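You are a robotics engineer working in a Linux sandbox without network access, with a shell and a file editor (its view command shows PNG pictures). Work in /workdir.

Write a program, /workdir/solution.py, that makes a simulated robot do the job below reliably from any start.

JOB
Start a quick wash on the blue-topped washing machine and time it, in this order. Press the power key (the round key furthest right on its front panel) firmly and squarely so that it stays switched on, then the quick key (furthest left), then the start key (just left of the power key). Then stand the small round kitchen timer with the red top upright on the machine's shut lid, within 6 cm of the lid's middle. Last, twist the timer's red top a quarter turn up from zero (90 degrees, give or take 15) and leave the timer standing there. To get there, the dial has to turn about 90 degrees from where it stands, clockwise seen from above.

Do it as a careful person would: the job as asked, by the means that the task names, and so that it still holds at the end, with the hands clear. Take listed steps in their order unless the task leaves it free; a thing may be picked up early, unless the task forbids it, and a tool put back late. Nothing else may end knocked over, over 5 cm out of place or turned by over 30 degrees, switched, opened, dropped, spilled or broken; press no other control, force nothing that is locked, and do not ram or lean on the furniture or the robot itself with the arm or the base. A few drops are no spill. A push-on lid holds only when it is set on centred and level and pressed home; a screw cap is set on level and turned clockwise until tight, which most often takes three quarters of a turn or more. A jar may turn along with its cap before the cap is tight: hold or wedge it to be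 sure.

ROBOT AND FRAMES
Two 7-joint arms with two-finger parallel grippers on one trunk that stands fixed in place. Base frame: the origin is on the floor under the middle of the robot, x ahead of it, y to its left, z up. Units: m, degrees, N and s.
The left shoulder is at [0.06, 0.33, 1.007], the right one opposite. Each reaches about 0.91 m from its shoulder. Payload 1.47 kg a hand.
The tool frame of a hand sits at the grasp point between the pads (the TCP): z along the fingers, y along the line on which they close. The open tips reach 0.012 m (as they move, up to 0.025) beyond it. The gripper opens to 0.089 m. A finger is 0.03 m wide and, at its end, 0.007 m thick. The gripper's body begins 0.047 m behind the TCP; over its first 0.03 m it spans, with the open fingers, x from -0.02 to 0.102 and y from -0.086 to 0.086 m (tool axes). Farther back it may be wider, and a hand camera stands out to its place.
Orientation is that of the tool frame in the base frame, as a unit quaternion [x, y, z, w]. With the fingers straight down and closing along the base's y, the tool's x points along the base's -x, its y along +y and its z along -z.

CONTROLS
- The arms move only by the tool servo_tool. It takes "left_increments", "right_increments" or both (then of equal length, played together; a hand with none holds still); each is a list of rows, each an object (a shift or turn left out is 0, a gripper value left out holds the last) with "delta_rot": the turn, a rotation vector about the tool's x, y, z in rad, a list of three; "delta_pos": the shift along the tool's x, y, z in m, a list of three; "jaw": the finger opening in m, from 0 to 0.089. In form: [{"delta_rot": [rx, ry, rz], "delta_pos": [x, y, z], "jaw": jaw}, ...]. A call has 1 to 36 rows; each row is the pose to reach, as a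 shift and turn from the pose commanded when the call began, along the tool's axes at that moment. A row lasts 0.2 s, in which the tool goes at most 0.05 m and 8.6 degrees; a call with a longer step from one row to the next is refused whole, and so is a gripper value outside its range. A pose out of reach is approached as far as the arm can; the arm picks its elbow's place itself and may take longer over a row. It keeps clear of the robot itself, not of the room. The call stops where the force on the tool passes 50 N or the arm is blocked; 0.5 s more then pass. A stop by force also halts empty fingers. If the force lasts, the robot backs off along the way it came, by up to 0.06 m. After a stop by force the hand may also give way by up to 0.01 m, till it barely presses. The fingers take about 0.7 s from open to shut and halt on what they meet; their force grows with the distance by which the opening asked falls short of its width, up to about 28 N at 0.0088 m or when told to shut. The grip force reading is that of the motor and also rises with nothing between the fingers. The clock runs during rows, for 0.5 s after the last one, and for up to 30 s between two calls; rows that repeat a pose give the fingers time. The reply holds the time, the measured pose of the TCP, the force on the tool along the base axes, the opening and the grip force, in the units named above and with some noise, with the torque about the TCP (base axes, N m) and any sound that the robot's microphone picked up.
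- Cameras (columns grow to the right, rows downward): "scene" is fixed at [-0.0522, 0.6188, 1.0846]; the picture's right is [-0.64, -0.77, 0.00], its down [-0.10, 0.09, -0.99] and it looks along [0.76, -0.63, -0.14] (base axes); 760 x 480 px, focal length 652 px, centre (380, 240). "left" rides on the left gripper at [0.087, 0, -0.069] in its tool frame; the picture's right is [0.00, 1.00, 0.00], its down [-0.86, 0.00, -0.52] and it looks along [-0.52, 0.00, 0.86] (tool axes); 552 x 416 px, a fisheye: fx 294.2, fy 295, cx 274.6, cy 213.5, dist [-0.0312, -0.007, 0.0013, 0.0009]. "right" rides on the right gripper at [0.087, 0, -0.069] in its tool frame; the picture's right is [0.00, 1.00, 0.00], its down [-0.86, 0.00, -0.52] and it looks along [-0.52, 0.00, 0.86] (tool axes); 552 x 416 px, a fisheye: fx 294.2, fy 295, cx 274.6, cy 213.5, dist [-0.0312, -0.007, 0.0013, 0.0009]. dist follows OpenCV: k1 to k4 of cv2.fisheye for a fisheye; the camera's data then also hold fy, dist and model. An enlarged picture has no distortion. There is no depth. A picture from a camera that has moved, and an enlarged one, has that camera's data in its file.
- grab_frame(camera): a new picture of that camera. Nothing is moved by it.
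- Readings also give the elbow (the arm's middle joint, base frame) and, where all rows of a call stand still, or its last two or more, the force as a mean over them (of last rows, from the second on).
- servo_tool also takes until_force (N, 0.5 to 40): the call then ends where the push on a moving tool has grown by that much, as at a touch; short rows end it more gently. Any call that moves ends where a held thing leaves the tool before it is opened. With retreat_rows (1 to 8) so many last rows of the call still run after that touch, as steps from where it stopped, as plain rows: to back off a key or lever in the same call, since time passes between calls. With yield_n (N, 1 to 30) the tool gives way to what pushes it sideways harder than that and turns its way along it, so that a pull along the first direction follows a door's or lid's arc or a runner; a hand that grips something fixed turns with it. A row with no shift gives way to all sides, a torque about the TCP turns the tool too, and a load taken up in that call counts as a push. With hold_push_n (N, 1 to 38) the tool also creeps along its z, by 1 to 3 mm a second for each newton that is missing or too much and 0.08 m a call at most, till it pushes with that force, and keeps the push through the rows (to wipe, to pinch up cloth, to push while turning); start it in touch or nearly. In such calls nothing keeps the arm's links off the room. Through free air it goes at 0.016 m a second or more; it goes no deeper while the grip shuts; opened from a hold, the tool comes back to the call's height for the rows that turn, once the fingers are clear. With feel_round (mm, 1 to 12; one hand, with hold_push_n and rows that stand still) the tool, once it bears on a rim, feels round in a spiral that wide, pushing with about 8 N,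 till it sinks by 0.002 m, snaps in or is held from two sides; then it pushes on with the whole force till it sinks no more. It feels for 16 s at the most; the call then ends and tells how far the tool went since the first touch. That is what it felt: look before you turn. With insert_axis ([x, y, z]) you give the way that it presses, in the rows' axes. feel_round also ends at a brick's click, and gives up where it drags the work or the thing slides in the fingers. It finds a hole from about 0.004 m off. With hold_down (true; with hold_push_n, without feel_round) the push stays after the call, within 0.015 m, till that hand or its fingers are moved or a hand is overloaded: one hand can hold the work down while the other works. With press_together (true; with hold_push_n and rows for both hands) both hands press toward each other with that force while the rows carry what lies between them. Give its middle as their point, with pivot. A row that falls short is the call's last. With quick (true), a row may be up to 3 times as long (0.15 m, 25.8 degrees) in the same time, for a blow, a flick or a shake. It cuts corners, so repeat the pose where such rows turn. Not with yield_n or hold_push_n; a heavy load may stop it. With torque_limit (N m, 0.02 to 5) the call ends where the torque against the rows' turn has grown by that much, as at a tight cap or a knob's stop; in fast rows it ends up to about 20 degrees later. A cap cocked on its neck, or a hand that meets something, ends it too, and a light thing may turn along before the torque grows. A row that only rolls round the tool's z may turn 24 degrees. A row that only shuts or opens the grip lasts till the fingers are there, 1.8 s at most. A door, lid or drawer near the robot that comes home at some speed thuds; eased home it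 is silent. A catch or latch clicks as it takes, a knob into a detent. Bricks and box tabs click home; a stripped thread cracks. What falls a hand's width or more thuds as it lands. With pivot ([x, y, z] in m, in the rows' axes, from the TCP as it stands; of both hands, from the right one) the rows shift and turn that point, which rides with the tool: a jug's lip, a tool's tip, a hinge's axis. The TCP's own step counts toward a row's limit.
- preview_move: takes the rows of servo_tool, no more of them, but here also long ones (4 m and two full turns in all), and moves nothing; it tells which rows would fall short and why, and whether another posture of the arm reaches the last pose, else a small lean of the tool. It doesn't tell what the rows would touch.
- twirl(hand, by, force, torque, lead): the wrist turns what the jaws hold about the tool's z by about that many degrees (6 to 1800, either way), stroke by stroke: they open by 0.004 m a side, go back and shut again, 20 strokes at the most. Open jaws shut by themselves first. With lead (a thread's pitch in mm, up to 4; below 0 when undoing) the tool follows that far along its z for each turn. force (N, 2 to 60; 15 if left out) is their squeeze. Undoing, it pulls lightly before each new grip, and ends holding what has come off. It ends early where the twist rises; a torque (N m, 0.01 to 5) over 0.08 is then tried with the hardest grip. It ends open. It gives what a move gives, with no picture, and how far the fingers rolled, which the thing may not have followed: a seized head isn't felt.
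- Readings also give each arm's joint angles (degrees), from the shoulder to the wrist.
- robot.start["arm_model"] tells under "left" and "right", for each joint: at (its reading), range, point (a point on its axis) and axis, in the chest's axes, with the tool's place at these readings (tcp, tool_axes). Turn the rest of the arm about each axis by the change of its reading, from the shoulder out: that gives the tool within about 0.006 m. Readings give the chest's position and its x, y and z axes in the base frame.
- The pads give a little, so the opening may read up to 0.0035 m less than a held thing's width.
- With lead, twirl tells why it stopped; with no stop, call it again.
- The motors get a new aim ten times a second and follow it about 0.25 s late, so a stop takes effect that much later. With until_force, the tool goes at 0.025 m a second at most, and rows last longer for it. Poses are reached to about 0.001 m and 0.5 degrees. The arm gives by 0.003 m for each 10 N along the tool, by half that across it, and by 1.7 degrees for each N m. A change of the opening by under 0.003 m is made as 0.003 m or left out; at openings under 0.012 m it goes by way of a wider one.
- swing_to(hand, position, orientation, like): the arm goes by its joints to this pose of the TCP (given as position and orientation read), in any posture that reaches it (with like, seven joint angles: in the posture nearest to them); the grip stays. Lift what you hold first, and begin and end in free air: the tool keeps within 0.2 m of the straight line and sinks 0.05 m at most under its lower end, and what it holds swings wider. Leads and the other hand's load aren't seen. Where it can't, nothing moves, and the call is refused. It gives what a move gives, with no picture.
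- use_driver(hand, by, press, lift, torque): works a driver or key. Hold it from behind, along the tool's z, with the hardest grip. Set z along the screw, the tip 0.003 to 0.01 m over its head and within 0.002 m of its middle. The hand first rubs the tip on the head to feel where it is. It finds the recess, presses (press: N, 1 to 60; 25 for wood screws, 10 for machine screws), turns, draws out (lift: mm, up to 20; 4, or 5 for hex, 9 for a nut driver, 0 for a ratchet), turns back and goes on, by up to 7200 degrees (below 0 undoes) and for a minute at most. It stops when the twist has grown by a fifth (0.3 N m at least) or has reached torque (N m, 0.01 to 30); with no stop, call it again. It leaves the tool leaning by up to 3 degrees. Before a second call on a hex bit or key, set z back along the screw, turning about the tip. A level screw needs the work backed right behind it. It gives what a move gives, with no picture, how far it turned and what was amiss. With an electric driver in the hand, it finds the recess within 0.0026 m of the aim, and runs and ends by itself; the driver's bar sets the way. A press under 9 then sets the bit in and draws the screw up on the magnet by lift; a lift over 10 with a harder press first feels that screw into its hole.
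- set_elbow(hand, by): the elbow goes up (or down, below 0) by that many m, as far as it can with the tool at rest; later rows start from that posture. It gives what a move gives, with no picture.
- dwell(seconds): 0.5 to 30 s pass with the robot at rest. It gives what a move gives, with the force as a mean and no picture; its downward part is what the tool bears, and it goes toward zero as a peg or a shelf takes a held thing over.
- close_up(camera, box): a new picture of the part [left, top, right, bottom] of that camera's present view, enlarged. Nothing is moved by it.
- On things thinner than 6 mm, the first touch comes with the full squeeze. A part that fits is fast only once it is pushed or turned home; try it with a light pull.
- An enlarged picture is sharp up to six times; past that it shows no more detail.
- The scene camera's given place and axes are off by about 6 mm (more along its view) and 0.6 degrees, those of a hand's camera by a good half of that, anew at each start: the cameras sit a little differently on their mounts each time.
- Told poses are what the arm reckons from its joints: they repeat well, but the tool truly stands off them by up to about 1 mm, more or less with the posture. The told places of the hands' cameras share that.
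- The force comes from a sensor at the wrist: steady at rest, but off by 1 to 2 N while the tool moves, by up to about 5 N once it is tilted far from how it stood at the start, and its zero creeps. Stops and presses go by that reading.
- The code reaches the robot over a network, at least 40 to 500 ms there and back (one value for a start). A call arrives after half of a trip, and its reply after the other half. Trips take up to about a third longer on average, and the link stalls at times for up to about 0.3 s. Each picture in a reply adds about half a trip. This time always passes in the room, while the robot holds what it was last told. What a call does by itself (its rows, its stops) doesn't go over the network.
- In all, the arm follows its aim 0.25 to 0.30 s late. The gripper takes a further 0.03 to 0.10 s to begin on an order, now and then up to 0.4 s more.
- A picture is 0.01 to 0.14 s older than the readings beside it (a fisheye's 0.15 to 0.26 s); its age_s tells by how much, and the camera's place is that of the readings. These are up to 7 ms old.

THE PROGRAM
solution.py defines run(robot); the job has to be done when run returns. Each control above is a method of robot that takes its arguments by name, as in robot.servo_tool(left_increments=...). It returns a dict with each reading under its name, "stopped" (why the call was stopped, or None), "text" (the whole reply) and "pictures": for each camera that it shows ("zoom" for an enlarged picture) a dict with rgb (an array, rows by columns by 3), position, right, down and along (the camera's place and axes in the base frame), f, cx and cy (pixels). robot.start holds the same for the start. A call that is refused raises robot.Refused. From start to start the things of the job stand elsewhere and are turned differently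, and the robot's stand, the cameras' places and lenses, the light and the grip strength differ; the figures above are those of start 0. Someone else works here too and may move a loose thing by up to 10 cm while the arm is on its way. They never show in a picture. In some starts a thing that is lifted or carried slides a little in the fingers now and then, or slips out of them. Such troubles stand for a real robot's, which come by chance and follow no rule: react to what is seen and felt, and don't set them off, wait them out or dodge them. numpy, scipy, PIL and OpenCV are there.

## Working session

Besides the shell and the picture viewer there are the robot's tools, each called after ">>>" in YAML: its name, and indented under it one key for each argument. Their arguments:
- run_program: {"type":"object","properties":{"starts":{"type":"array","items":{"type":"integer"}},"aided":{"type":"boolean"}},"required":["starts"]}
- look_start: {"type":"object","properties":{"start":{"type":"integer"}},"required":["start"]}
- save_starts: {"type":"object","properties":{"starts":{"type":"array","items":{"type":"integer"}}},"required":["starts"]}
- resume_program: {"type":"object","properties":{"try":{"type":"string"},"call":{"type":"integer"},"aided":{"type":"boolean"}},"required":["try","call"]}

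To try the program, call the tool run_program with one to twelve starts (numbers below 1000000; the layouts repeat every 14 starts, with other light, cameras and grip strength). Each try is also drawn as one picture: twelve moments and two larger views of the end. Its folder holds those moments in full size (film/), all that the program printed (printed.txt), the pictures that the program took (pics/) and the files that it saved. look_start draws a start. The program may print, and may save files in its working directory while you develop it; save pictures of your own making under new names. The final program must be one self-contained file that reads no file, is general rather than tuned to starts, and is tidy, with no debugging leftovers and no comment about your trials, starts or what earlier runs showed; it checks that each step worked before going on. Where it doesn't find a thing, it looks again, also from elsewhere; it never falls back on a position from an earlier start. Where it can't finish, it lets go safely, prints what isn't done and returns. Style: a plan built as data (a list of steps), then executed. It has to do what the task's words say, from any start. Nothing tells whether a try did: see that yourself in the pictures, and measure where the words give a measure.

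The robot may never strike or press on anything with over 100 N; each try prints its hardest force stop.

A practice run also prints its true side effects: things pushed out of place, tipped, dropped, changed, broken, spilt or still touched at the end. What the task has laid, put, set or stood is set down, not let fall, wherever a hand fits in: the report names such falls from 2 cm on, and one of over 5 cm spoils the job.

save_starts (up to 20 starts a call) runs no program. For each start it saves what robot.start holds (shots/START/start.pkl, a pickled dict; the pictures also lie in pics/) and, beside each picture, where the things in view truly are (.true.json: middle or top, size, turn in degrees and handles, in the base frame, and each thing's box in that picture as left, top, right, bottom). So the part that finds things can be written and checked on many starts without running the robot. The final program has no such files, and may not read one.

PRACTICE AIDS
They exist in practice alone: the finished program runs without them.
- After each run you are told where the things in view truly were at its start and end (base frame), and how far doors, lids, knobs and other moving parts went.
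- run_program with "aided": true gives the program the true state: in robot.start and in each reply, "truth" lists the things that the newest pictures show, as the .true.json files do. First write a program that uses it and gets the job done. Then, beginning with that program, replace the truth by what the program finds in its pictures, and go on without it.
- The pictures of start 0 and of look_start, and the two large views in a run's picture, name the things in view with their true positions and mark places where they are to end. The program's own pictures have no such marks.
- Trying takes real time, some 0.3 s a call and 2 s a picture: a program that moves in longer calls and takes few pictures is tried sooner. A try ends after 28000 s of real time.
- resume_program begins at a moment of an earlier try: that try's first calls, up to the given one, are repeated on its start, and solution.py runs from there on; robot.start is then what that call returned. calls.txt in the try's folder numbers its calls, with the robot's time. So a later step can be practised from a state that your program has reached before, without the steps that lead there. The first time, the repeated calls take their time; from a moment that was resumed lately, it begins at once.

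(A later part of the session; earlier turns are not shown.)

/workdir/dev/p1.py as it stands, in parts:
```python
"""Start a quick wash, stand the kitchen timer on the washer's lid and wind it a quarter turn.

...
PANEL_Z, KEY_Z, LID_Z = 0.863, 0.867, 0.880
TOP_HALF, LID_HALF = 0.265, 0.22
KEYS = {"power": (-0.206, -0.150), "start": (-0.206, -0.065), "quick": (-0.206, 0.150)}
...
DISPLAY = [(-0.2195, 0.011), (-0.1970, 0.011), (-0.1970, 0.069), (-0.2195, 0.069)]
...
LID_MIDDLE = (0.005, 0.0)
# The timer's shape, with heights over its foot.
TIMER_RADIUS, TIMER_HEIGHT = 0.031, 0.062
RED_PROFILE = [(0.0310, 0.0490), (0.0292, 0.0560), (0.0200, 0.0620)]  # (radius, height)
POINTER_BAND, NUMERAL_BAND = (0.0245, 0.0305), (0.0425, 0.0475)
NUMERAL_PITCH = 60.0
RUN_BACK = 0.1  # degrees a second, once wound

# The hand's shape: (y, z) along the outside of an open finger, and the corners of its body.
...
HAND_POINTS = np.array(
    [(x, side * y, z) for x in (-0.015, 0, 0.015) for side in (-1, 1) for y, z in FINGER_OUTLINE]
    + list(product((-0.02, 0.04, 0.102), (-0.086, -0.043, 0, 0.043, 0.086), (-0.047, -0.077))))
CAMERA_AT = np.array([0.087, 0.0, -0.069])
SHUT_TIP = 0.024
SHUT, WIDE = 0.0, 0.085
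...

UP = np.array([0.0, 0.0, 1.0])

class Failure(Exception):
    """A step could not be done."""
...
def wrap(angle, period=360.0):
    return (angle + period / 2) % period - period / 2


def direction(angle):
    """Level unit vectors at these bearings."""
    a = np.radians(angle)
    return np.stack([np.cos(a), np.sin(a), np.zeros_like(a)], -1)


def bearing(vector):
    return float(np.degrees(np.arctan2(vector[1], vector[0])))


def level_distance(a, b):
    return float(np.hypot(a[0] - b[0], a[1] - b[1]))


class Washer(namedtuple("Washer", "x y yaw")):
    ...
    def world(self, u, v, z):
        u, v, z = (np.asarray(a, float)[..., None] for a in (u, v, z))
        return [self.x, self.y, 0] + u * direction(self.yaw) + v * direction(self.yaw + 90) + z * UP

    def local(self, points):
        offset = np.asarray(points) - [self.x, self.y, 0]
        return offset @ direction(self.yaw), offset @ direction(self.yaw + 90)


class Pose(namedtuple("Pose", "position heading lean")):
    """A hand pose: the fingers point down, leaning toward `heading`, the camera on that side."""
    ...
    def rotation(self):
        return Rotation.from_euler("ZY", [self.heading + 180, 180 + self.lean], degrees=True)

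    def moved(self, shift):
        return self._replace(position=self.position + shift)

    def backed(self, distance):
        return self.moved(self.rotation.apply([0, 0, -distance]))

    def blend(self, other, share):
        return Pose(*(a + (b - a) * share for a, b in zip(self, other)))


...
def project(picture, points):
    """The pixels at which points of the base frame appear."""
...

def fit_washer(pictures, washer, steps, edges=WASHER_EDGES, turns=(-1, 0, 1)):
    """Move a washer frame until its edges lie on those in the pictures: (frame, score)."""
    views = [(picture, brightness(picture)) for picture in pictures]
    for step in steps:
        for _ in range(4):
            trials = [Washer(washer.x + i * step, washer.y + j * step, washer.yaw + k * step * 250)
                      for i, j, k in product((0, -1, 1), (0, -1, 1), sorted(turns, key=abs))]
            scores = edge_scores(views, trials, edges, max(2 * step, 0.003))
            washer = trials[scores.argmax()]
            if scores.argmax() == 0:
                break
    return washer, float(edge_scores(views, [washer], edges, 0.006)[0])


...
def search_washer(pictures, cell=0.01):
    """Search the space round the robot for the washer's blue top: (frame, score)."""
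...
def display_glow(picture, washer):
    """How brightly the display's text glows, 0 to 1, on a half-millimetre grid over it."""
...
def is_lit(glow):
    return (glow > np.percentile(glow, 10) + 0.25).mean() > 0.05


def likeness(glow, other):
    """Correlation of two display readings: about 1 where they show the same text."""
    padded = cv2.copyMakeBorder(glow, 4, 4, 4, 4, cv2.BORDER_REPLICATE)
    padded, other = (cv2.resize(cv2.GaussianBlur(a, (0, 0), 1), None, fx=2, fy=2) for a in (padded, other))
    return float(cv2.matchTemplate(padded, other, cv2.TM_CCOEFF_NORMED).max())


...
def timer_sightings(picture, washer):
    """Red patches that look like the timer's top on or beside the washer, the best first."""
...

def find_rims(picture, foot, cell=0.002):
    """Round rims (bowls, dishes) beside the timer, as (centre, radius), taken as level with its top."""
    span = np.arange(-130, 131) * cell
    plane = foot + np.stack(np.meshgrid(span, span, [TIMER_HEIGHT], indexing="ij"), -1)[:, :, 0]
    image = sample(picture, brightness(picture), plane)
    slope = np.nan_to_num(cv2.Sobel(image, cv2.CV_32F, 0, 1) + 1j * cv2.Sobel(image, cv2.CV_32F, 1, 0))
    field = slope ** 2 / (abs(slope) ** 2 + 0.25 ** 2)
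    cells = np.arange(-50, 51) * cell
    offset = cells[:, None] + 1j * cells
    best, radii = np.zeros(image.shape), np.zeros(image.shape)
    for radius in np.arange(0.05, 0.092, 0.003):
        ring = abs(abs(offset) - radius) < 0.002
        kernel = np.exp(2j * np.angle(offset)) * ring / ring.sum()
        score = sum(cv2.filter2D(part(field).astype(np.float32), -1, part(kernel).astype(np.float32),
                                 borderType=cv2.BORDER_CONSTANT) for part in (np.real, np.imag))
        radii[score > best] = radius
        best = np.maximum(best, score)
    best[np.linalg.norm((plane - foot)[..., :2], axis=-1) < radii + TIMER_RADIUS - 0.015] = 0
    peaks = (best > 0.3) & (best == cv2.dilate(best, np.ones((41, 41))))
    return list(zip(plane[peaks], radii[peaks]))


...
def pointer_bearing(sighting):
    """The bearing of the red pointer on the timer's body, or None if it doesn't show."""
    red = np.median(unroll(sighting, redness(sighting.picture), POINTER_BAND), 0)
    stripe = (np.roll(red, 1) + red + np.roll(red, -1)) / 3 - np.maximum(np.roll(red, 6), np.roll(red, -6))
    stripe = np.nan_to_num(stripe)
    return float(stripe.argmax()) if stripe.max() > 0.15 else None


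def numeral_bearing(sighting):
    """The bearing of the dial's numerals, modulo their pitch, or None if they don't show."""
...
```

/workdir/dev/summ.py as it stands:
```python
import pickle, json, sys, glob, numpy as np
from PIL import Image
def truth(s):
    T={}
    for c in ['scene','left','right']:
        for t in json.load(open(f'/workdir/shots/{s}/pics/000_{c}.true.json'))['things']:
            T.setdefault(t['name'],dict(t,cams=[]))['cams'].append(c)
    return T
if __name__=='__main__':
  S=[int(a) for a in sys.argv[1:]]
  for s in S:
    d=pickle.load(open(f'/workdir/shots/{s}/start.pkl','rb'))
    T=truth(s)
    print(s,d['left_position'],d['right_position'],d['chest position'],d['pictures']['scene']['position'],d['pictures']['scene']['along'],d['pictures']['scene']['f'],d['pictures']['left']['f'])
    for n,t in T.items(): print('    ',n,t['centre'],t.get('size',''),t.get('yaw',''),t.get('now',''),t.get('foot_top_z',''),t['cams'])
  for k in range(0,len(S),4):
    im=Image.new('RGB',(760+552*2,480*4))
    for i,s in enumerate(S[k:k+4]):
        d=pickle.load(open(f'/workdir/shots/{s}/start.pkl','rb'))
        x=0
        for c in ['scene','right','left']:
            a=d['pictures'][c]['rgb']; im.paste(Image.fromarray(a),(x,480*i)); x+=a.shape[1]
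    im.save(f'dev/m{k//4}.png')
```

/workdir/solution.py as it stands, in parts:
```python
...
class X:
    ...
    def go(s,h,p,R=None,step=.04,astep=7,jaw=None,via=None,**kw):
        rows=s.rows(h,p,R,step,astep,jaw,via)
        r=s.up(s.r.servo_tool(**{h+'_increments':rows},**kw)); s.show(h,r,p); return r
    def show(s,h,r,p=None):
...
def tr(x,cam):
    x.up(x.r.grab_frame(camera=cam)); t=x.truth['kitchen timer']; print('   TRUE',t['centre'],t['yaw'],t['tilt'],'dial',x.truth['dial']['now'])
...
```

View /workdir/dev/m0.png

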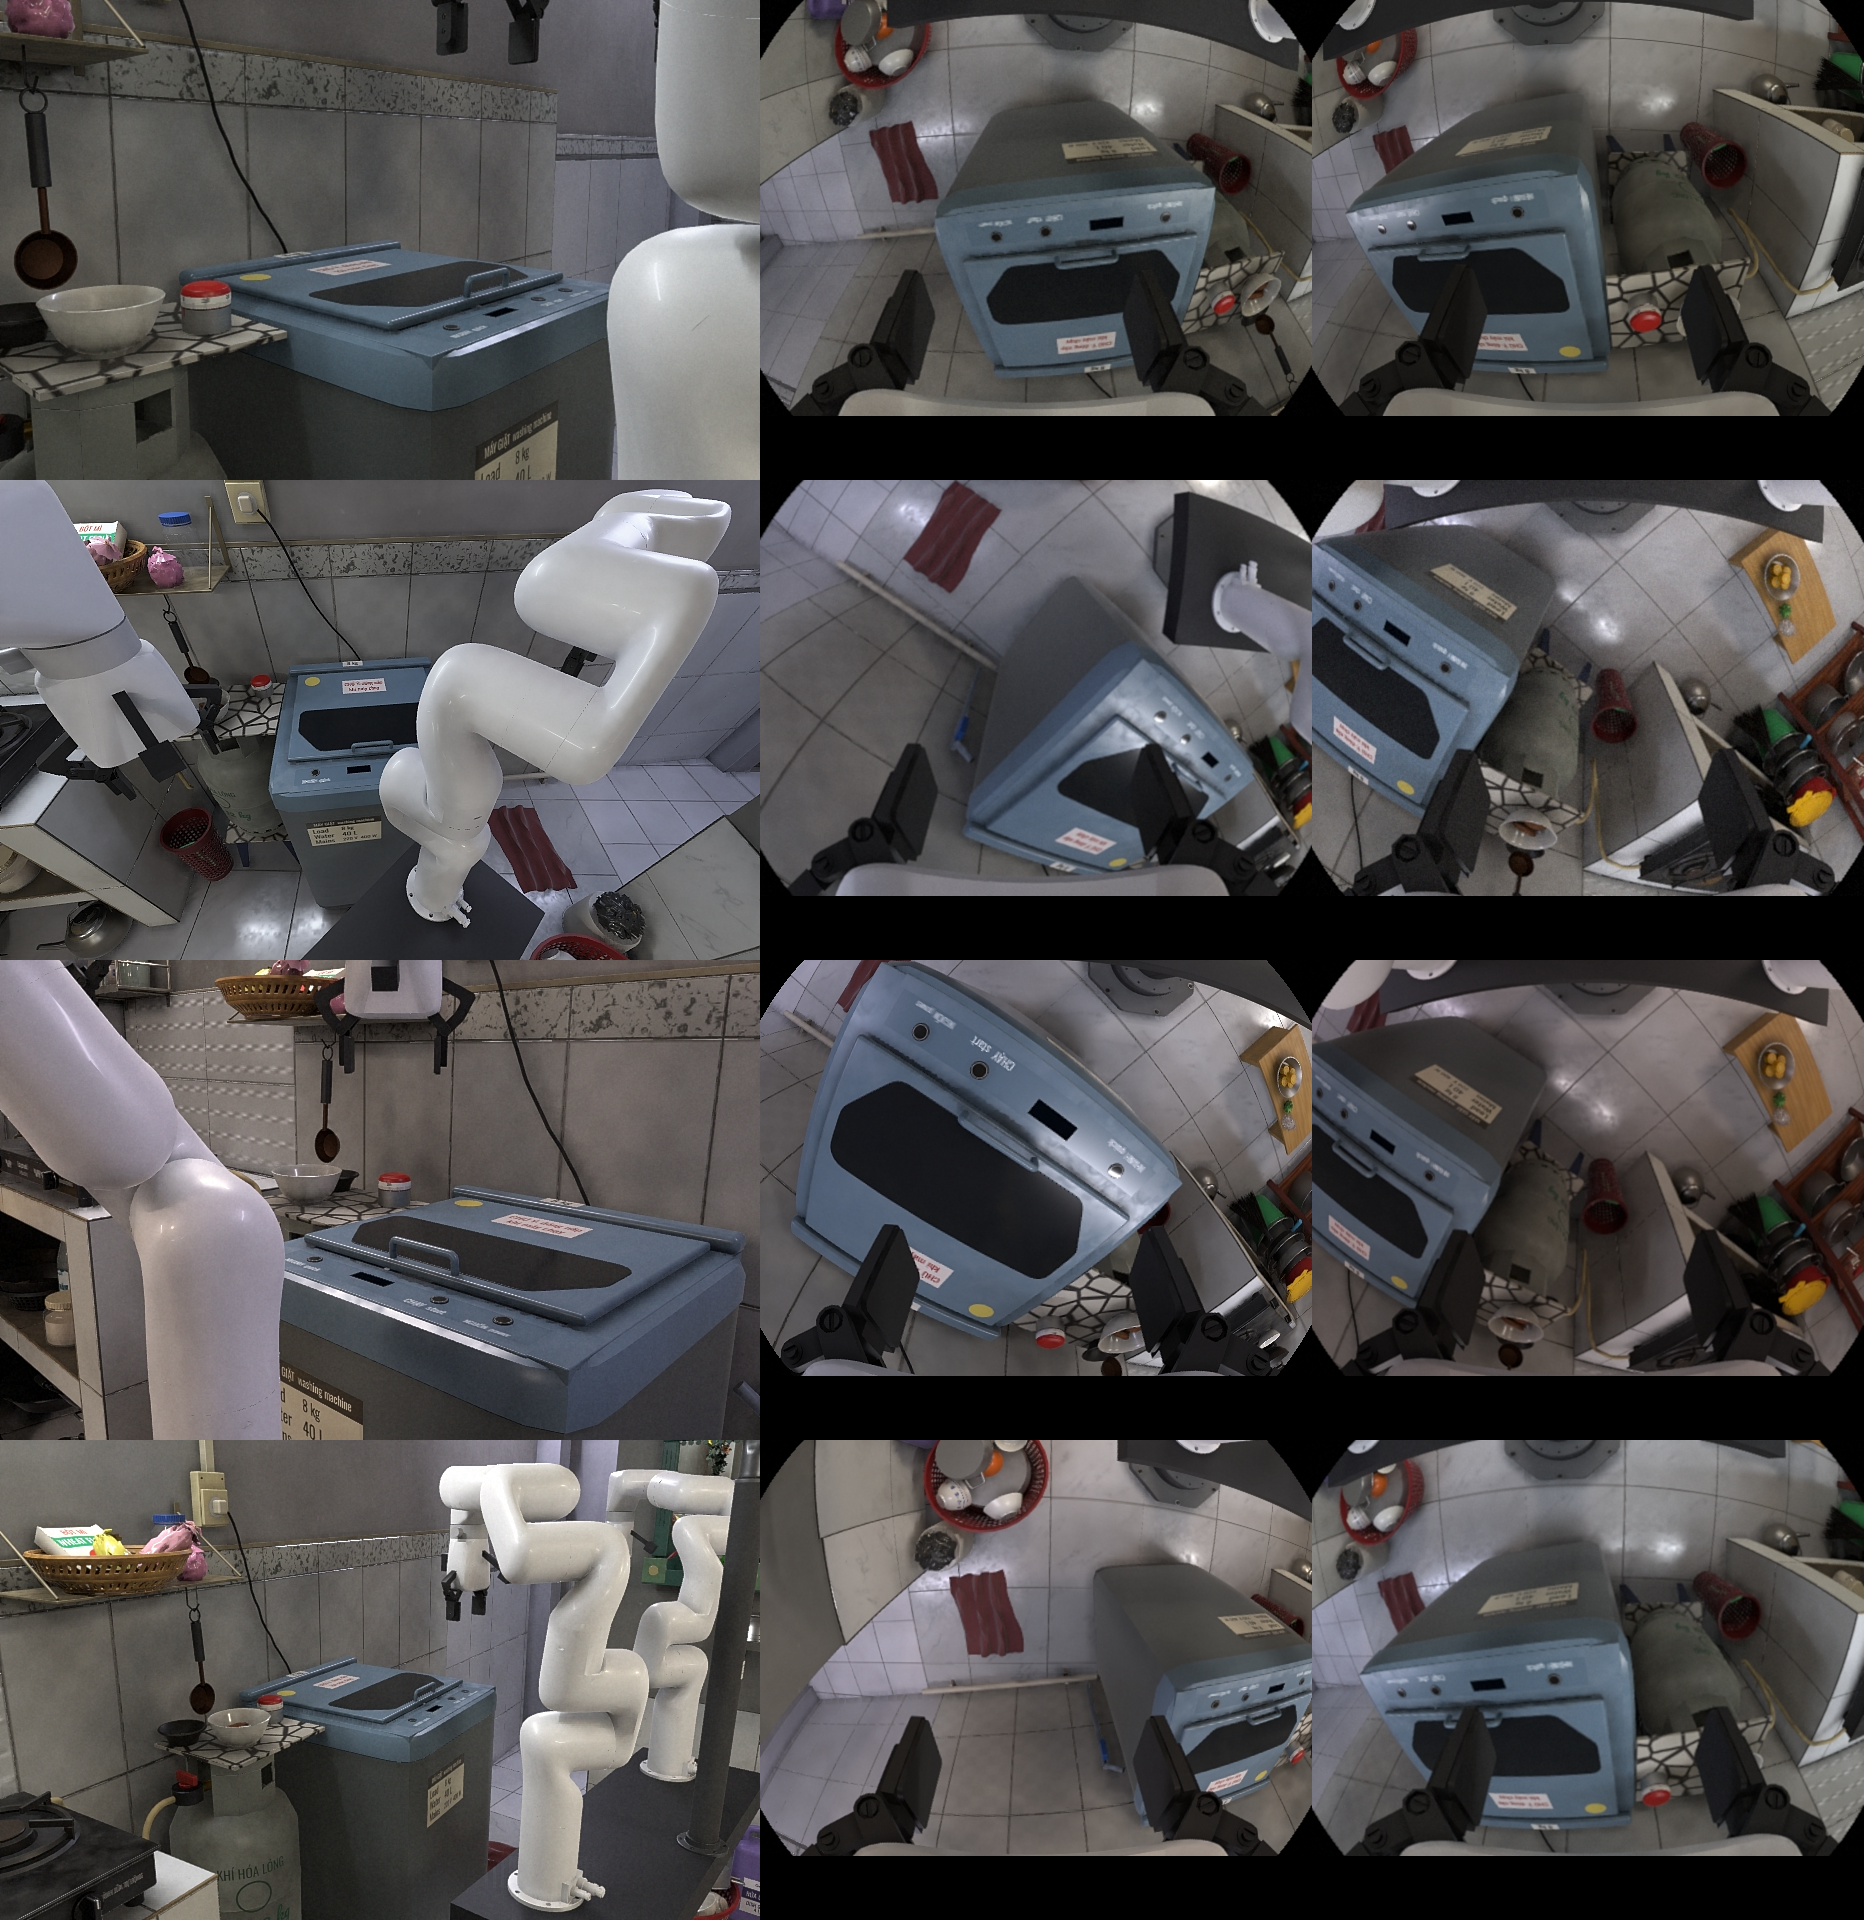

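```bash
cd /workdir; cat > dev/p2.py <<'E'


# ---------------------------------------------------------------- the robot

class Hand:
    """One arm, with its latest readings."""

    def __init__(self, robot, name):
        self.robot, self.name = robot, name
        model = robot.start["arm_model"][name]
        self.shoulder = np.add(robot.start["chest position"], model["point"][0])
        self.rest = Pose(self.shoulder + REST_OFFSET, 0.0, 0.0)
        # Headings are left unwrapped, so that turns lead through the middle of the wrist's range.
        roll = model["at"][-1] * model["axis"][-1][2]
        self.read(robot.start, 0.0)
        self.read(robot.start, wrap(self.pose.heading - roll) + roll)

    def read(self, reply, heading):
        self.rotation = Rotation.from_quat(reply[f"{self.name}_orientation"])
        _, y, z = self.rotation.as_matrix().T
        heading += wrap(bearing(y) + 90 - heading)
        lean = bearing([-z[2], z @ direction(heading)])
        self.pose = Pose(np.array(reply[f"{self.name}_position"]), heading, lean)
        self.width = reply[f"{self.name}_width"]
        self.support = reply[f"{self.name}_contact_force"][2]

    def outward(self, point):
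        """The bearing of a point from the shoulder."""
        return bearing(point - self.shoulder)

    def path(self, poses, step, turn_step=7.5):
        """Poses in even steps from the present one through the given ones."""
        path = []
        for a, b in zip((self.pose, *poses), poses):
            turn = np.hypot(b.heading - a.heading, b.lean - a.lean)
            count = int(max(np.linalg.norm(b.position - a.position) / step, turn / turn_step)) + 1
            path += [a.blend(b, (i + 1) / count) for i in range(count)]
        return path

    def rows(self, path):
        back = self.rotation.inv()
        return [{"delta_pos": back.apply(pose.position - self.pose.position).tolist(),
                 "delta_rot": (back * pose.rotation).as_rotvec().tolist()} for pose in path]

    def servo(self, rows, **options):
        reply = self.robot.servo_tool(**{f"{self.name}_increments": rows}, **options)
        self.read(reply, self.pose.heading)
        return reply

    def reaches(self, *poses):
        rows = self.rows(self.path(poses, 0.3, 45))
        return "fall short" not in self.robot.preview_move(**{f"{self.name}_increments": rows})["text"]

    def travel(self, *poses, step=0.035):
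        """Go through free air; the result is why the arm stopped early, or None."""
        path = self.path(poses, step)
        for first in range(0, len(path), 20):
            part = path[first:first + 20]
            stopped = self.servo(self.rows(part + part[-1:] * 2))["stopped"]
            if stopped:
                return stopped
        return "out of reach" if np.linalg.norm(self.pose.position - poses[-1].position) > 0.015 else None

    def move(self, *poses):
        stopped = self.travel(*poses)
        if stopped:
            raise Failure(f"the {self.name} arm stopped: {stopped}")

    def touches(self, pose, force, step):
        """Go slowly toward a pose; True if something was met on the way."""
        return bool(self.servo(self.rows(self.path([pose], step) + [pose]), until_force=force)["stopped"])

    def grip(self, opening):
        self.servo([{"jaw": opening}])

    def holds_timer(self):
        return abs(self.width - 2 * TIMER_RADIUS) < 0.006

    def rise(self):
        """Draw the fingers back, up to a height at which they clear everything on the washer."""
        height = TRAVEL_Z - self.pose.position[2]
        if height > 0.005:
            self.move(self.pose.backed(height / np.cos(np.radians(self.pose.lean))))

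    def park(self):
        if level_distance(self.pose.position, self.rest.position) > 0.02 or abs(self.pose.heading) > 5:
            self.rise()
            self.move(self.rest)


class Job:
    """The robot, the hand at work and what has been seen so far."""

    def __init__(self, robot):
        self.robot = robot
        self.hands = [Hand(robot, "left"), Hand(robot, "right")]
        self.hand = self.washer = self.timer = None

    def work_at(self, point):
        """Take the hand that is nearer to a point, and put the other out of its way."""
        self.hand, other = sorted(self.hands, key=lambda hand: level_distance(hand.shoulder, point))
        other.park()
        if abs(self.hand.pose.heading) > 135:
            self.hand.park()
        return self.hand

    def picture(self, camera):
        return self.robot.grab_frame(camera=camera)["pictures"][camera]

    def enlarge(self, camera, picture, point, radius):
        """A close-up of what lies round a point of the camera's picture."""
        half = max(picture["f"] * radius / np.linalg.norm(point - picture["position"]), 24)
        size = np.array(picture["rgb"].shape[1::-1])
        middle = np.clip(project(picture, point), 12, size - 12)
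        box = np.clip([middle - half, middle + half], 0, size).astype(int)
        return self.robot.close_up(camera=camera, box=box.ravel().tolist())["pictures"]["zoom"]

    def sight_timer(self, camera):
        """Look for the timer with one camera and note where it stands: a Sighting, or None."""
        picture = self.picture(camera)
        for rough in timer_sightings(picture, self.washer)[:3]:
            zoom = self.enlarge(camera, picture, rough.foot + TIMER_HEIGHT * 0.6 * UP, 0.065)
            for sighting in timer_sightings(zoom, self.washer):
                self.timer = sighting.foot
                return sighting
        return None

    @property
    def lid_middle(self):
        return self.washer.world(*LID_MIDDLE, LID_Z)


# ---------------------------------------------------------------- the washer's keys

def find_washer(job):
    """Find the washer, and the timer too if it shows from here."""
    for heading in (None, 0, -50, 50):
        for hand in job.hands if heading is not None else ():
            hand.park()
            lookout = hand.rest._replace(heading=heading, lean=55)
            if hand.reaches(lookout):
                hand.move(lookout)
        job.washer, score = search_washer([job.picture(camera) for camera in CAMERAS])
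        if score > 0.25:
            any(job.sight_timer(camera) for camera in CAMERAS)
            return
    raise Failure("the washer is not in sight")


def view_panel(job):
    """Look at the panel from straight above: (picture, the display's glow or None)."""
    hand = job.work_at(job.washer.world(*KEYS["start"], KEY_Z))
    hand.move(Pose(job.washer.world(*PANEL_VIEW), job.washer.yaw, 0.0))
    picture = job.picture(hand.name)
    job.washer, score = fit_washer([picture], job.washer, (0.004, 0.002, 0.001))
    if score < 0.15:
        raise Failure("the panel can't be made out")
    display = job.washer.world(*np.mean(DISPLAY, 0), PANEL_Z)
    return picture, display_glow(job.enlarge(hand.name, picture, display, 0.05), job.washer)


def push_key(job, key, force):
    """Press straight down on a key with the shut fingers; True if it clicked."""
    hand = job.hand
    hand.grip(SHUT)
    on_key = Pose(key + SHUT_TIP * UP, job.washer.yaw, 0.0)
    hand.move(on_key.backed(0.06), on_key.backed(0.015))
    path = hand.path([on_key.backed(-0.005 - force * ARM_GIVE)], 0.002)
    retreat = [path[-1].backed(0.025), path[-1].backed(0.05)]
    reply = hand.servo(hand.rows(path + retreat), until_force=force, retreat_rows=len(retreat))
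    hand.move(on_key.backed(0.07))
    return "click" in str(reply.get("heard"))


def press_key(job, name):
    """Press a key, harder if need be, until the washer answers."""
    picture, before = view_panel(job)
    for force in KEY_FORCES:
        clicked = push_key(job, locate_key(picture, job.washer, name), force)
        picture, after = view_panel(job)
        if after is None:
            answered = clicked
        elif name == "power":
            answered = is_lit(after)
        elif not is_lit(after):
            raise Failure("the washer has gone off")
        else:
            answered = clicked or before is not None and likeness(before, after) < SAME_TEXT
        if answered:
            return
    raise Failure("the washer doesn't answer")


# ---------------------------------------------------------------- moving the timer

def view_pose(hand, foot, distance, azimuth):
    """The pose from which the hand's camera looks down on a timer from this side."""
    pose = Pose(np.zeros(3), hand.outward(foot), VIEW_LEAN)
    position = foot + distance * direction(pose.heading + azimuth) - pose.rotation.apply(CAMERA_AT)
    return pose._replace(position=np.append(position[:2], TRAVEL_Z))


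def find_timer(job):
    """See the timer from close by with the hand nearer to it, searching round the washer if need be."""
    places = [job.washer.world(u, v, LID_Z) for u, v in SEARCH_PLACES]
    if job.timer is not None:
        places = [job.timer] + sorted(places, key=lambda place: level_distance(place, job.timer))
    for _ in range(len(places) + 3):
        if not places:
            break
        place = places.pop(0)
        hand = job.work_at(place)
        view = view_pose(hand, place, 0.05, 180)
        if not hand.reaches(view):
            continue
        hand.move(view)
        hand.grip(WIDE)
        sighting = job.sight_timer(hand.name)
        if sighting and level_distance(sighting.foot, place) < 0.05:
            return sighting
        if sighting or job.sight_timer("scene"):
            places.insert(0, job.timer)
    raise Failure("no standing timer is in sight")


def straddle_timer(job, grip):
    """Bring the open fingers round the timer; False if it has moved or something is in the way."""
    hand, expected = job.hand, job.timer
    hand.move(grip.backed(STAND_OFF))
    if not job.sight_timer(hand.name) or level_distance(job.timer, expected) > 0.015:
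        return False
    grip = grip.moved(job.timer - expected)
    hand.move(grip.backed(STAND_OFF))
    if (not hand.touches(grip, 4, 0.005) and job.sight_timer(hand.name)
            and level_distance(job.timer, hand.pose.position) < 0.009):
        return True
    hand.rise()
    return False


def clearance(grip, rims):
    """How near the open hand comes to any of the rims on its way into a grip."""
    points = np.vstack([grip.backed(d).position + grip.rotation.apply(HAND_POINTS)
                        for d in np.linspace(0, STAND_OFF, 17)])
    return min([np.maximum(np.linalg.norm((points - centre)[:, :2], axis=1) - radius,
                           points[:, 2] - centre[2]).min() for centre, radius in rims], default=1.0)


def plan_carry(job, sighting, blocked):
    """Poses to take the timer and to set it down, in reach and as clear of its neighbours as can be."""
    hand = job.hand
    rims = find_rims(sighting.picture, sighting.foot, job.washer)
    outward = hand.outward(sighting.foot)
    grips = [Pose(sighting.foot + CARRY_GRIP * UP, outward + turn, lean)
             for turn in range(-60, 61, 10) for lean in CARRY_LEANS]

    def cost(grip):
        tried = sum(level_distance(grip.position, old.position) < 0.015
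                    and abs(grip.heading - old.heading) < 15 for old in blocked)
        return (abs(grip.heading - outward) + grip.lean + 150 * tried
                - 10000 * min(clearance(grip, rims), 0.016))

    goal = job.lid_middle + CARRY_GRIP * UP
    places = {lean: Pose(goal, hand.outward(goal), lean) for lean in CARRY_LEANS}
    places = {lean: place for lean, place in places.items() if hand.reaches(place.moved(0.03 * UP))}
    for grip in sorted(grips, key=cost):
        if grip.lean in places and hand.reaches(grip, grip.moved(0.05 * UP)):
            return grip, places[grip.lean]
    raise Failure("the timer or the lid is out of reach")


def set_down(hand):
    """Lower the held timer until it stands, then let go of it."""
    lowest = PANEL_Z - 0.03 + CARRY_GRIP
    hand.touches(hand.pose.moved(max(lowest - hand.pose.position[2], -0.065) * UP), 3, 0.002)
    hand.grip(WIDE)


def carry_timer(job, place):
    """Take the straddled timer and carry it low over the lid to its place."""
    hand = job.hand
    hand.grip(SHUT)
    if hand.holds_timer():
        over = place.moved(CARRY_CLEARANCE * UP)
        lifted = hand.pose.moved((over.position[2] - hand.pose.position[2]) * UP)
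        if not hand.travel(lifted, step=0.012) and hand.holds_timer():
            hand.travel(over, step=0.02)
        job.timer = hand.pose.position - CARRY_GRIP * UP
    if hand.holds_timer():
        set_down(hand)
    else:
        hand.grip(WIDE)
    hand.rise()


def stand_timer(job):
    """See to it that the timer stands upright at the lid's middle."""
    blocked = []
    for _ in range(ATTEMPTS):
        sighting = find_timer(job)
        if level_distance(sighting.foot, job.lid_middle) < PLACE_TOLERANCE:
            return
        grip, place = plan_carry(job, sighting, blocked)
        if straddle_timer(job, grip):
            carry_timer(job, place)
        else:
            blocked.append(grip)
    raise Failure("the timer can't be brought to the lid's middle")


# ---------------------------------------------------------------- winding the timer

def read_dial(job, near=None):
    """Look round the timer for its pointer: (its bearing, the setting modulo the numerals' pitch).

    The look begins on the side of the bearing `near`. What can't be seen is None.
    """
    hand = job.hand
    azimuths = DIAL_VIEWS if near is None else sorted(
        DIAL_VIEWS, key=lambda azimuth: abs(wrap(hand.outward(job.timer) + azimuth - near)))
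    for azimuth in azimuths:
        view = view_pose(hand, job.timer, 0.135, azimuth)
        if not hand.reaches(view):
            continue
        hand.move(view)
        sighting = job.sight_timer(hand.name)
        pointer = pointer_bearing(sighting) if sighting else None
        if pointer is not None:
            numerals = numeral_bearing(sighting)
            return pointer, None if numerals is None else pointer - numerals
    return None, None


def plan_twist(job, angle):
    """The first and last pose of the most upright stroke in reach, clockwise by the angle or half of it."""
    hand = job.hand
    outward = hand.outward(job.timer)
    for stroke, lean in product((angle, angle / 2), TWIST_LEANS):
        tips = FINGER_REACH * np.cos(np.radians(lean)) + FINGER_WIDTH / 2 * np.sin(np.radians(lean))
        poses = [Pose(job.timer + (DIAL_BOTTOM + 0.005 + tips) * UP, outward + side * stroke / 2, lean)
                 for side in (1, -1)]
        first, last = (pose.moved(0.008 * direction(outward)) for pose in poses)
        if hand.reaches(last.backed(STAND_OFF), last, first, first.backed(STAND_OFF)):
            return poses
    raise Failure("the dial is out of reach")


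def twist_dial(job, angle):
    """Turn the dial clockwise, pushing down so that the timer's body stays: how far the hand turned."""
    hand = job.hand
    first, last = plan_twist(job, angle)
    if not straddle_timer(job, last):
        return 0.0
    # A pinch at each end of the stroke centres the timer on the hand's turning axis.
    hand.grip(SHUT)
    hand.grip(WIDE)
    hand.move(hand.pose._replace(heading=first.heading))
    hand.grip(SHUT)
    turned = 0.0
    if hand.holds_timer():
        start, unloaded = hand.pose, hand.support
        push = {"hold_push_n": HOLD_DOWN, "insert_axis": hand.rotation.inv().apply(-UP).tolist()}
        hand.servo([{}] * 8, **push)
        path = hand.path([hand.pose._replace(heading=last.heading)], 0.01, 3.0)
        hand.servo(hand.rows(path + path[-1:]), **push)
        hand.servo(hand.rows([hand.pose.moved((hand.support - unloaded) * ARM_GIVE * 0.8 * UP)] * 2))
        turned = start.heading - hand.pose.heading
    hand.grip(WIDE)
    hand.rise()
    return turned


def wind_timer(job):
    """Wind the timer until its dial reads a quarter turn and it still stands at the lid's middle."""
    setting, pointer = 0.0, None
    for _ in range(ATTEMPTS):
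        before, _ = read_dial(job, pointer)
        if before is None:
            before = job.hand.outward(job.timer)  # the one side that the hand can't look at
        if level_distance(job.timer, job.lid_middle) < PLACE_TOLERANCE + 0.01:
            turned = twist_dial(job, np.clip(DIAL_TARGET - setting, -100, 100))
            if turned:
                setting += turned
                pointer, reading = read_dial(job, before)
                if pointer is not None:
                    setting += wrap(pointer - before)
                if reading is not None:
                    setting += wrap(reading - setting, NUMERAL_PITCH)
        stand_timer(job)
        if abs(setting - DIAL_TARGET) <= DIAL_TOLERANCE:
            print(f"the dial stands at {setting:.0f} degrees")
            return
    raise Failure(f"the dial stands at {setting:.0f} degrees")


def clear_hands(job):
    """Let go of the timer, if it is still held, and draw both hands back."""
    if job.hand and job.hand.holds_timer():
        set_down(job.hand)
    for hand in job.hands:
        hand.park()


# ---------------------------------------------------------------- the plan

PLAN = [
    ("find the washer", find_washer),
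    ("press the power key", press_key, "power"),
    ("press the quick key", press_key, "quick"),
    ("press the start key", press_key, "start"),
    ("stand the timer on the lid", stand_timer),
    ("wind the timer a quarter turn", wind_timer),
    ("take the hands clear", clear_hands),
]


def run(robot):
    job = Job(robot)
    for index, (title, step, *arguments) in enumerate(PLAN):
        try:
            step(job, *arguments)
        except (Failure, robot.Refused) as error:
            print(f"stopped: {error}")
            print("not done:", "; ".join(later[0] for later in PLAN[index:]))
            try:
                clear_hands(job)
            except (Failure, robot.Refused) as error:
                print(f"the hands are not clear: {error}")
            return
        print(f"done: {title}")
E
python3 - <<'E'
p='/workdir/dev/p1.py'; s=open(p).read()
s=s.replace('''TIMER_RADIUS, TIMER_HEIGHT = 0.031, 0.062
''','''TIMER_RADIUS, TIMER_HEIGHT, DIAL_BOTTOM = 0.031, 0.062, 0.034
''').replace('''RUN_BACK = 0.1  # degrees a second, once wound
''','')
a=s.index('SHUT_TIP = 0.024'); b=s.index('UP = np.array')
s=s[:a]+'''FINGER_WIDTH = 0.03
SHUT_TIP, FINGER_REACH = 0.024, 0.019  # the tips beyond the TCP: shut, and holding the timer
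SHUT, WIDE = 0.0, 0.085
ARM_GIVE = 0.001  # metres for each newton of push, at most
CAMERAS = ("left", "right", "scene")

# How the job is done.
REST_OFFSET = (0.32, 0.0, 0.14)  # from the shoulder
TRAVEL_Z = 0.995
PANEL_VIEW = (-0.233, 0.0, 1.015)
KEY_FORCES = (12, 22, 34)
SAME_TEXT = 0.975
SEARCH_PLACES = list(product((0.05, -0.15), (0.0, 0.3, -0.3)))
VIEW_LEAN = 35.0
DIAL_VIEWS = (180, 90, -90, 0, 40, -40, 65, -65, 135, -135)  # bearings from the arm's outward line
STAND_OFF = 0.08
CARRY_GRIP = 0.042  # the TCP over the timer's foot
CARRY_LEANS, TWIST_LEANS = (35.0, 45.0), (0.0, 12.0, 22.0, 32.0, 42.0)
CARRY_CLEARANCE = 0.016
PLACE_TOLERANCE = 0.025
HOLD_DOWN = 23
DIAL_TARGET, DIAL_TOLERANCE = 93.0, 6.0  # a little over, as the timer runs back once it is wound
ATTEMPTS = 7

'''+s[b:]
s=s.replace('def find_rims(picture, foot, cell=0.002):','def find_rims(picture, foot, washer, cell=0.002):')
s=s.replace('''    peaks = (best > 0.3) & (best == cv2.dilate(best, np.ones((41, 41))))
''','''    best[np.abs(washer.local(plane)).max(0) < TOP_HALF + radii] = 0
    peaks = (best > max(0.3, 0.8 * best.max())) & (best == cv2.dilate(best, np.ones((41, 41))))
''')
open(p,'w').write(s)
p='/workdir/dev/p2.py'; s=open(p).read()
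s=s.replace('find_rims(sighting.picture, sighting.foot, job.washer)','find_rims(job.picture(hand.name), sighting.foot, job.washer)')
open(p,'w').write(s)
E
cat > dev/dbg.py <<'E'


# ======== development logging
import functools, time as _time
_plain_run = run
_T = {}
def _f(x, n=3):
    if isinstance(x, Sighting): return f"S({_f(x.foot,4)},{x.misfit*1000:.2f})"
    if isinstance(x, dict): return "pic"
    if isinstance(x, Job): return ""
    if isinstance(x, Hand): return x.name
    if isinstance(x, np.ndarray): return str(np.round(x, n).tolist()) if x.size < 8 else f"arr{x.shape}"
    if isinstance(x, (tuple, list)): return "(" + ",".join(_f(a, n) for a in x) + ")"
    if isinstance(x, (float, np.floating)): return f"{x:.{n}f}"
    return str(x)
class _Log:
    def __init__(s, r): s.r = r; s.start = r.start; s.Refused = r.Refused; s.n = 0; s.t = 0; s.up(r.start)
    def up(s, r):
        s.t = r.get("t", s.t)
        for t in r.get("truth") or []: _T[t["name"]] = t
    def __getattr__(s, name):
        def call(**kw):
            s.n += 1
            try: r = getattr(s.r, name)(**kw)
            except s.Refused as e: print("  REFUSED", name, e); raise
            s.up(r)
            if name == "servo_tool":
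                h = "left" if "left_increments" in kw else "right"; rows = kw[h + "_increments"]
                ex = [l[:230] for l in r["text"].split("\n") if not l.startswith(("left", "right", "chest", "t:"))]
                print(f"  #{s.n} t{r['t']} {h[0]} n{len(rows)} {rows[-1].get('jaw','')} {[ (k[:6],v) for k,v in kw.items() if k in ('until_force','hold_push_n')] or ''} at{r[h+'_position']} F{r[h+'_contact_force']} T{r[h+'_ft_torque'][2]} w{r[h+'_width']}/{r[h+'_finger_force']} q{[round(a) for a in r[h+'_joint angles']]}", ex or "")
            if name == "preview_move" and "fall short" in r["text"]: print(f"  #{s.n} preview:", r["text"][:170].replace("\n", " "))
            return r
        return call
def _trace(fn, tr=None):
    @functools.wraps(fn)
    def g(*a, **k):
        out = fn(*a, **k)
        print(f" {fn.__name__}{_f(a) if not tr else ''} -> {_f(out)}", tr(out) if tr else "")
        return out
    return g
def _tt(out):
    t = _T.get("kitchen timer")
    if not t: return ""
    foot = np.array(t["centre"]) - [0, 0, .017]
    return f"TRUE {_f(foot)} ptr {(t['yaw']-90)%360} tilt {t['tilt']} dial {_T.get('dial',{}).get('now')}" + (f" err {np.round((out.foot-foot)*1000,1)}" if isinstance(out, Sighting) else "")
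def _tk(out):
    return str([np.round((out - np.array(t["handles"][0])) * 1000, 1).tolist() for n, t in _T.items() if "key" in n and level_distance(t["centre"], out) < .03])
for _n in "search_washer is_lit likeness find_rims plan_carry plan_twist straddle_timer twist_dial push_key pointer_bearing numeral_bearing".split(): globals()[_n] = _trace(globals()[_n])
locate_key = _trace(locate_key, _tk); read_dial = _trace(read_dial, _tt); Job.sight_timer = _trace(Job.sight_timer, _tt)
_fw = fit_washer
def fit_washer(p, w, steps, *a, **k):
    out = _fw(p, w, steps, *a, **k)
    if steps[0] < .005: print(" fit_washer", _f(out))
    return out
def run(robot): _plain_run(_Log(robot))
E
cat > dev/build.sh <<'E'
#!/bin/bash
cd /workdir; cat dev/p1.py dev/p2.py > dev/sol.py
if [ "$1" = dbg ]; then cat dev/sol.py dev/dbg.py > solution.py; else cp dev/sol.py solution.py; fi
python3 -c "import ast;ast.parse(open('/workdir/solution.py').read())" && wc -l solution.py
E
chmod +x dev/build.sh; dev/build.sh dbg; python3 - <<'E'
import sys; sys.path.insert(0,'/workdir/dev')
import geo
print([geo.truth(s)['dial']['now'] for s in range(14)],[geo.truth(s)['kitchen timer']['yaw'] for s in range(14)])
E
```

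```text
906 solution.py
[0.0, 0.0, 0.0, 0.0, 0.0, 0.0, 0.0, 0.0, 0.0, 0.0, 0.0, 0.0, 0.0, 0.0] [-175.0, -97.0, 136.0, 56.0, 144.0, 138.0, 92.0, 79.0, -36.0, -158.0, -156.0, 70.0, -160.0, -171.0]
```

>>> run_program:
  starts: [0,1]
  aided: true

```text
start 0: the program ran to its end; ended at 133 s after 132 calls; force stops 0; side effects: none; picture: runs/009_start0/film.png
truly, at the start (base frame, m): washer power key middle [0.542, -0.251, 0.865], slid to -0.0 (shut 0.0, open 0.002); washer quick key middle [0.503, 0.047, 0.865], slid to -0.0 (shut 0.0, open 0.002); washer start key middle [0.531, -0.166, 0.865], slid to -0.0 (shut 0.0, open 0.002); kitchen timer middle [0.725, 0.269, 0.87], turned -175.0 degrees; washing machine middle [0.727, -0.075, 0.446], turned -83.0 degrees; dial middle [0.725, 0.269, 0.901], turned to 0.0 degrees (shut 0.0, open 355.0)
truly, at the end (base frame, m): washer power key middle [0.542, -0.251, 0.865], slid to -0.0 (shut 0.0, open 0.002); washer quick key middle [0.503, 0.047, 0.865], slid to -0.0 (shut 0.0, open 0.002); washer start key middle [0.531, -0.166, 0.865], slid to -0.0 (shut 0.0, open 0.002); kitchen timer middle [0.727, -0.072, 0.897], turned 109.0 degrees; washing machine middle [0.727, -0.075, 0.446], turned -83.0 degrees; dial middle [0.727, -0.072, 0.928], turned to 0.1 degrees (shut 0.0, open 355.0); fried fish piece middle [0.695, 0.398, 0.884], turned -90.0 degrees; leftovers bowl middle [0.717, 0.398, 0.885], turned -87.0 degrees; fried fish piece middle [0.718, 0.398, 0.873], turned -91.0 degrees; fried fish piece middle [0.737, 0.398, 0.885], turned -92.0 degrees
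truly, parts that move: washer power key slides from 0 (shut) to 2 (open) mm: -0 at the start, -0 to -0 on the way, -0 at the end; washer quick key slides from 0 (shut) to 2 (open) mm: -0 at the start, -0 to -0 on the way, -0 at the end; washer start key slides from 0 (shut) to 2 (open) mm: -0 at the start, -0 to -0 on the way, -0 at the end; dial turns from 0 (shut) to 355 (open) degrees: 0 at the start, 0 to 0.1 on the way, 0.1 at the end; washer lid turns from 0 (shut) to 92 (open) degrees: -0 at the start, -0 to -0 on the way, -0 at the end; gas regulator tap turns from 0 (shut) to 90 (open) degrees: 90 at the start, 90 to 90 on the way, 90 at the end; washer drum turns from 0 (shut) to 360 (open) degrees: 1073.2 at the start, 1073.2 to 1073.2 on the way, 1073.2 at the end
, -0.0852, 0.88],0.45) TRUE [0.727, -0.072, 0.88] ptr 19.0 tilt 0 dial 0.1 err [ 14.2 -13.2   0. ]
  #100 t114.7 r n3   at[0.6638, -0.1129, 0.9945] F[0.3, -0.2, -0.1] T0.04 w0.0852/0.0 q[20, 12, -1, 113, 0, 20, 0] 
  #101 t115.6 r n1 0.085  at[0.6638, -0.1129, 0.9944] F[0.3, -0.3, -0.1] T0.04 w0.0852/0.0 q[20, 12, -1, 113, 0, 20, 0] 
 sight_timer -> None TRUE [0.727, -0.072, 0.88] ptr 19.0 tilt 0 dial 0.1
 sight_timer -> S([0.741, -0.0852, 0.88],0.54) TRUE [0.727, -0.072, 0.88] ptr 19.0 tilt 0 dial 0.1 err [ 14.  -13.2   0. ]
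  #106 t117.8 r n3   at[0.664, -0.1131, 0.9956] F[0.1, 0.0, 0.1] T0.0 w0.0852/0.0 q[20, 12, -1, 112, 0, 21, 0] 
  #107 t118.7 r n1 0.085  at[0.664, -0.1131, 0.9956] F[0.1, 0.0, -0.1] T0.01 w0.0852/0.1 q[20, 12, -1, 112, 0, 21, 0] 
 sight_timer -> None TRUE [0.727, -0.072, 0.88] ptr 19.0 tilt 0 dial 0.1
 sight_timer -> S([0.7412, -0.0852, 0.88],0.48) TRUE [0.727, -0.072, 0.88] ptr 19.0 tilt 0 dial 0.1 err [ 14.2 -13.2   0. ]
  #113 t121.3 r n3   at[0.6648, -0.1134, 0.9944] F[0.2, -0.2, 0.2] T0.02 w0.0852/0.1 q[20, 12, 0, 112, 1, 21, -1] 
  #114 t122.2 r n1 0.085  at[0.6648, -0.1133, 0.9947] F[0.1, -0.2, 0.2] T0.03 w0.0852/0.1 q[20, 12, 0, 112, 1, 21, -1] 
 sight_timer -> None TRUE [0.727, -0.072, 0.88] ptr 19.0 tilt 0 dial 0.1
 sight_timer -> S([0.7411, -0.0852, 0.88],0.47) TRUE [0.727, -0.072, 0.88] ptr 19.0 tilt 0 dial 0.1 err [ 14.1 -13.2   0. ]
  #120 t124.6 r n3   at[0.6642, -0.1118, 0.9952] F[0.2, -0.3, -0.1] T0.04 w0.0852/0.1 q[21, 12, -1, 112, 0, 21, 0] 
  #121 t125.5 r n1 0.085  at[0.6642, -0.1118, 0.9951] F[0.2, -0.2, -0.1] T0.02 w0.0852/0.0 q[21, 12, -1, 112, 0, 21, 0] 
 sight_timer -> None TRUE [0.727, -0.072, 0.88] ptr 19.0 tilt 0 dial 0.1
 sight_timer -> S([0.741, -0.0851, 0.88],0.49) TRUE [0.727, -0.072, 0.88] ptr 19.0 tilt 0 dial 0.1 err [ 14.  -13.1   0. ]
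  #127 t128.0 r n3   at[0.6642, -0.113, 0.9953] F[0.3, -0.4, 0.0] T0.03 w0.0852/0.0 q[20, 12, 0, 112, 1, 20, 0] 
  #128 t128.8 r n1 0.085  at[0.6642, -0.113, 0.9952] F[0.3, -0.3, -0.1] T0.03 w0.0852/0.1 q[20, 12, 0, 112, 1, 20, 0] 
 sight_timer -> None TRUE [0.727, -0.072, 0.88] ptr 19.0 tilt 0 dial 0.1
 sight_timer -> S([0.7411, -0.0852, 0.88],0.49) TRUE [0.727, -0.072, 0.88] ptr 19.0 tilt 0 dial 0.1 err [ 14.1 -13.2   0. ]
stopped: no standing timer is in sight
not done: stand the timer on the lid; wind the timer a quarter turn; take the hands clear
  #132 t133.1 r n14   at[0.3794, -0.3296, 1.1464] F[0.2, -0.2, 0.0] T0.0 w0.0852/0.0 q[14, -29, -9, 114, -4, 95, 5]

start 1: the program ran to its end; ended at 442 s after 405 calls; force stops 0; side effects: none; picture: runs/009_start1/film.png
truly, at the start (base frame, m): washer power key middle [0.242, -0.525, 0.865], slid to -0.0 (shut 0.0, open 0.002); washer quick key middle [0.425, -0.287, 0.865], slid to -0.0 (shut 0.0, open 0.002); washer start key middle [0.294, -0.458, 0.865], slid to -0.0 (shut 0.0, open 0.002); kitchen timer middle [0.824, -0.365, 0.87], turned -97.0 degrees; washing machine middle [0.497, -0.532, 0.446], turned -128.0 degrees; dial middle [0.824, -0.365, 0.901], turned to 0.0 degrees (shut 0.0, open 355.0)
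truly, at the end (base frame, m): washer power key middle [0.242, -0.525, 0.865], slid to -0.0 (shut 0.0, open 0.002); washer quick key middle [0.425, -0.287, 0.865], slid to -0.0 (shut 0.0, open 0.002); washer start key middle [0.294, -0.458, 0.865], slid to -0.0 (shut 0.0, open 0.002); kitchen timer middle [0.502, -0.533, 0.897], turned -118.0 degrees; washing machine middle [0.497, -0.532, 0.446], turned -128.0 degrees; dial middle [0.502, -0.533, 0.928], turned to 0.0 degrees (shut 0.0, open 355.0); washer lid middle [0.515, -0.546, 0.873], turned to -0.0 degrees (shut 0.0, open 92.0)
truly, parts that move: washer power key slides from 0 (shut) to 2 (open) mm: -0 at the start, -0 to -0 on the way, -0 at the end; washer quick key slides from 0 (shut) to 2 (open) mm: -0 at the start, -0 to -0 on the way, -0 at the end; washer start key slides from 0 (shut) to 2 (open) mm: -0 at the start, -0 to -0 on the way, -0 at the end; dial turns from 0 (shut) to 355 (open) degrees: 0 at the start, 0 to 0 on the way, 0 at the end; washer lid turns from 0 (shut) to 92 (open) degrees: -0 at the start, -0 to -0 on the way, -0 at the end; washer drum turns from 0 (shut) to 360 (open) degrees: 1141.3 at the start, 1141.3 to 1141.3 on the way, 1141.3 at the end
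imer -> None TRUE [0.502, -0.533, 0.88] ptr 152.0 tilt 0 dial 0.0
  #382 t415.1 r n10   at[0.473, -0.6521, 0.995] F[0.8, 0.3, 0.5] T-0.06 w0.0851/0.1 q[22, -19, -62, 136, -18, 20, -3] ['head pan, tilt: [-44.6, 43.1]']
 sight_timer -> None TRUE [0.502, -0.533, 0.88] ptr 152.0 tilt 0 dial 0.0
  #385 t418.5 r n10   at[0.4237, -0.3908, 0.9953] F[0.8, 0.1, 0.1] T-0.04 w0.0851/0.1 q[3, -45, -9, 161, -33, 33, 42] ['head pan, tilt: [-44.6, 43.1]']
 sight_timer -> None TRUE [0.502, -0.533, 0.88] ptr 152.0 tilt 0 dial 0.0
  #389 t422.1 r n8   at[0.3457, -0.5657, 0.9946] F[0.7, 0.1, 0.2] T-0.05 w0.0851/0.1 q[-5, -55, -40, 160, -40, 36, 10] ['head pan, tilt: [-44.6, 43.1]']
 sight_timer -> None TRUE [0.502, -0.533, 0.88] ptr 152.0 tilt 0 dial 0.0
 read_dial -> (None,None) TRUE [0.502, -0.533, 0.88] ptr 152.0 tilt 0 dial 0.0
 plan_twist(,93.000) -> (([0.501, -0.53, 0.938],22.030,0.000),([0.501, -0.53, 0.938],-70.970,0.000)) 
  #393 t425.9 r n10   at[0.5012, -0.5294, 1.0183] F[1.1, 0.2, 0.4] T0.0 w0.0851/0.1 q[5, 1, -30, 107, 1, 72, 46] ['head pan, tilt: [-44.6, 43.1]']
 sight_timer -> S([0.5029, -0.5302, 0.88],1.29) TRUE [0.502, -0.533, 0.88] ptr 152.0 tilt 0 dial 0.0 err [0.9 2.8 0. ]
  #396 t428.1 r n3   at[0.5022, -0.5311, 1.0183] F[1.0, 0.2, 0.2] T0.0 w0.0851/0.1 q[5, 2, -30, 107, 1, 72, 46] ['head pan, tilt: [-44.6, 43.1]']
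  #397 t432.4 r n18  [('until_', 4)] at[0.5032, -0.5296, 0.9377] F[0.9, 0.0, 0.5] T0.0 w0.0851/0.0 q[4, 5, -30, 116, 3, 59, 44] ['head pan, tilt: [-44.6, 43.1]']
 sight_timer -> None TRUE [0.502, -0.533, 0.88] ptr 152.0 tilt 0 dial 0.0
  #399 t434.4 r n4   at[0.5025, -0.5299, 0.9954] F[0.8, 0.2, 0.3] T0.01 w0.0851/0.0 q[5, 2, -29, 110, 1, 68, 46] ['head pan, tilt: [-44.6, 43.1]']
 straddle_timer(,([0.501, -0.53, 0.938],-70.970,0.000)) -> False 
 twist_dial(,93.000) -> 0.000 
  #401 t437.4 r n10   at[0.4288, -0.496, 0.9946] F[1.1, 0.2, 0.3] T-0.05 w0.0851/0.1 q[3, -40, -29, 156, -38, 28, 28] ['head pan, tilt: [-44.6, 43.1]']
  #402 t438.4 r n1 0.085  at[0.4289, -0.4961, 0.9946] F[1.1, 0.2, 0.2] T-0.06 w0.0851/0.2 q[3, -40, -29, 156, -38, 28, 28] ['head pan, tilt: [-44.6, 43.1]']
 sight_timer -> S([0.5004, -0.5305, 0.88],1.58) TRUE [0.502, -0.533, 0.88] ptr 152.0 tilt 0 dial 0.0 err [-1.6  2.5  0. ]
stopped: the dial stands at 0 degrees
not done: wind the timer a quarter turn; take the hands clear
  #405 t441.9 r n9   at[0.3803, -0.3293, 1.1476] F[0.7, -0.1, 0.1] T0.0 w0.0851/0.0 q[27, -30, -18, 114, -9, 95, 11] ['head pan, tilt: [-44.6, 43.1]']
```

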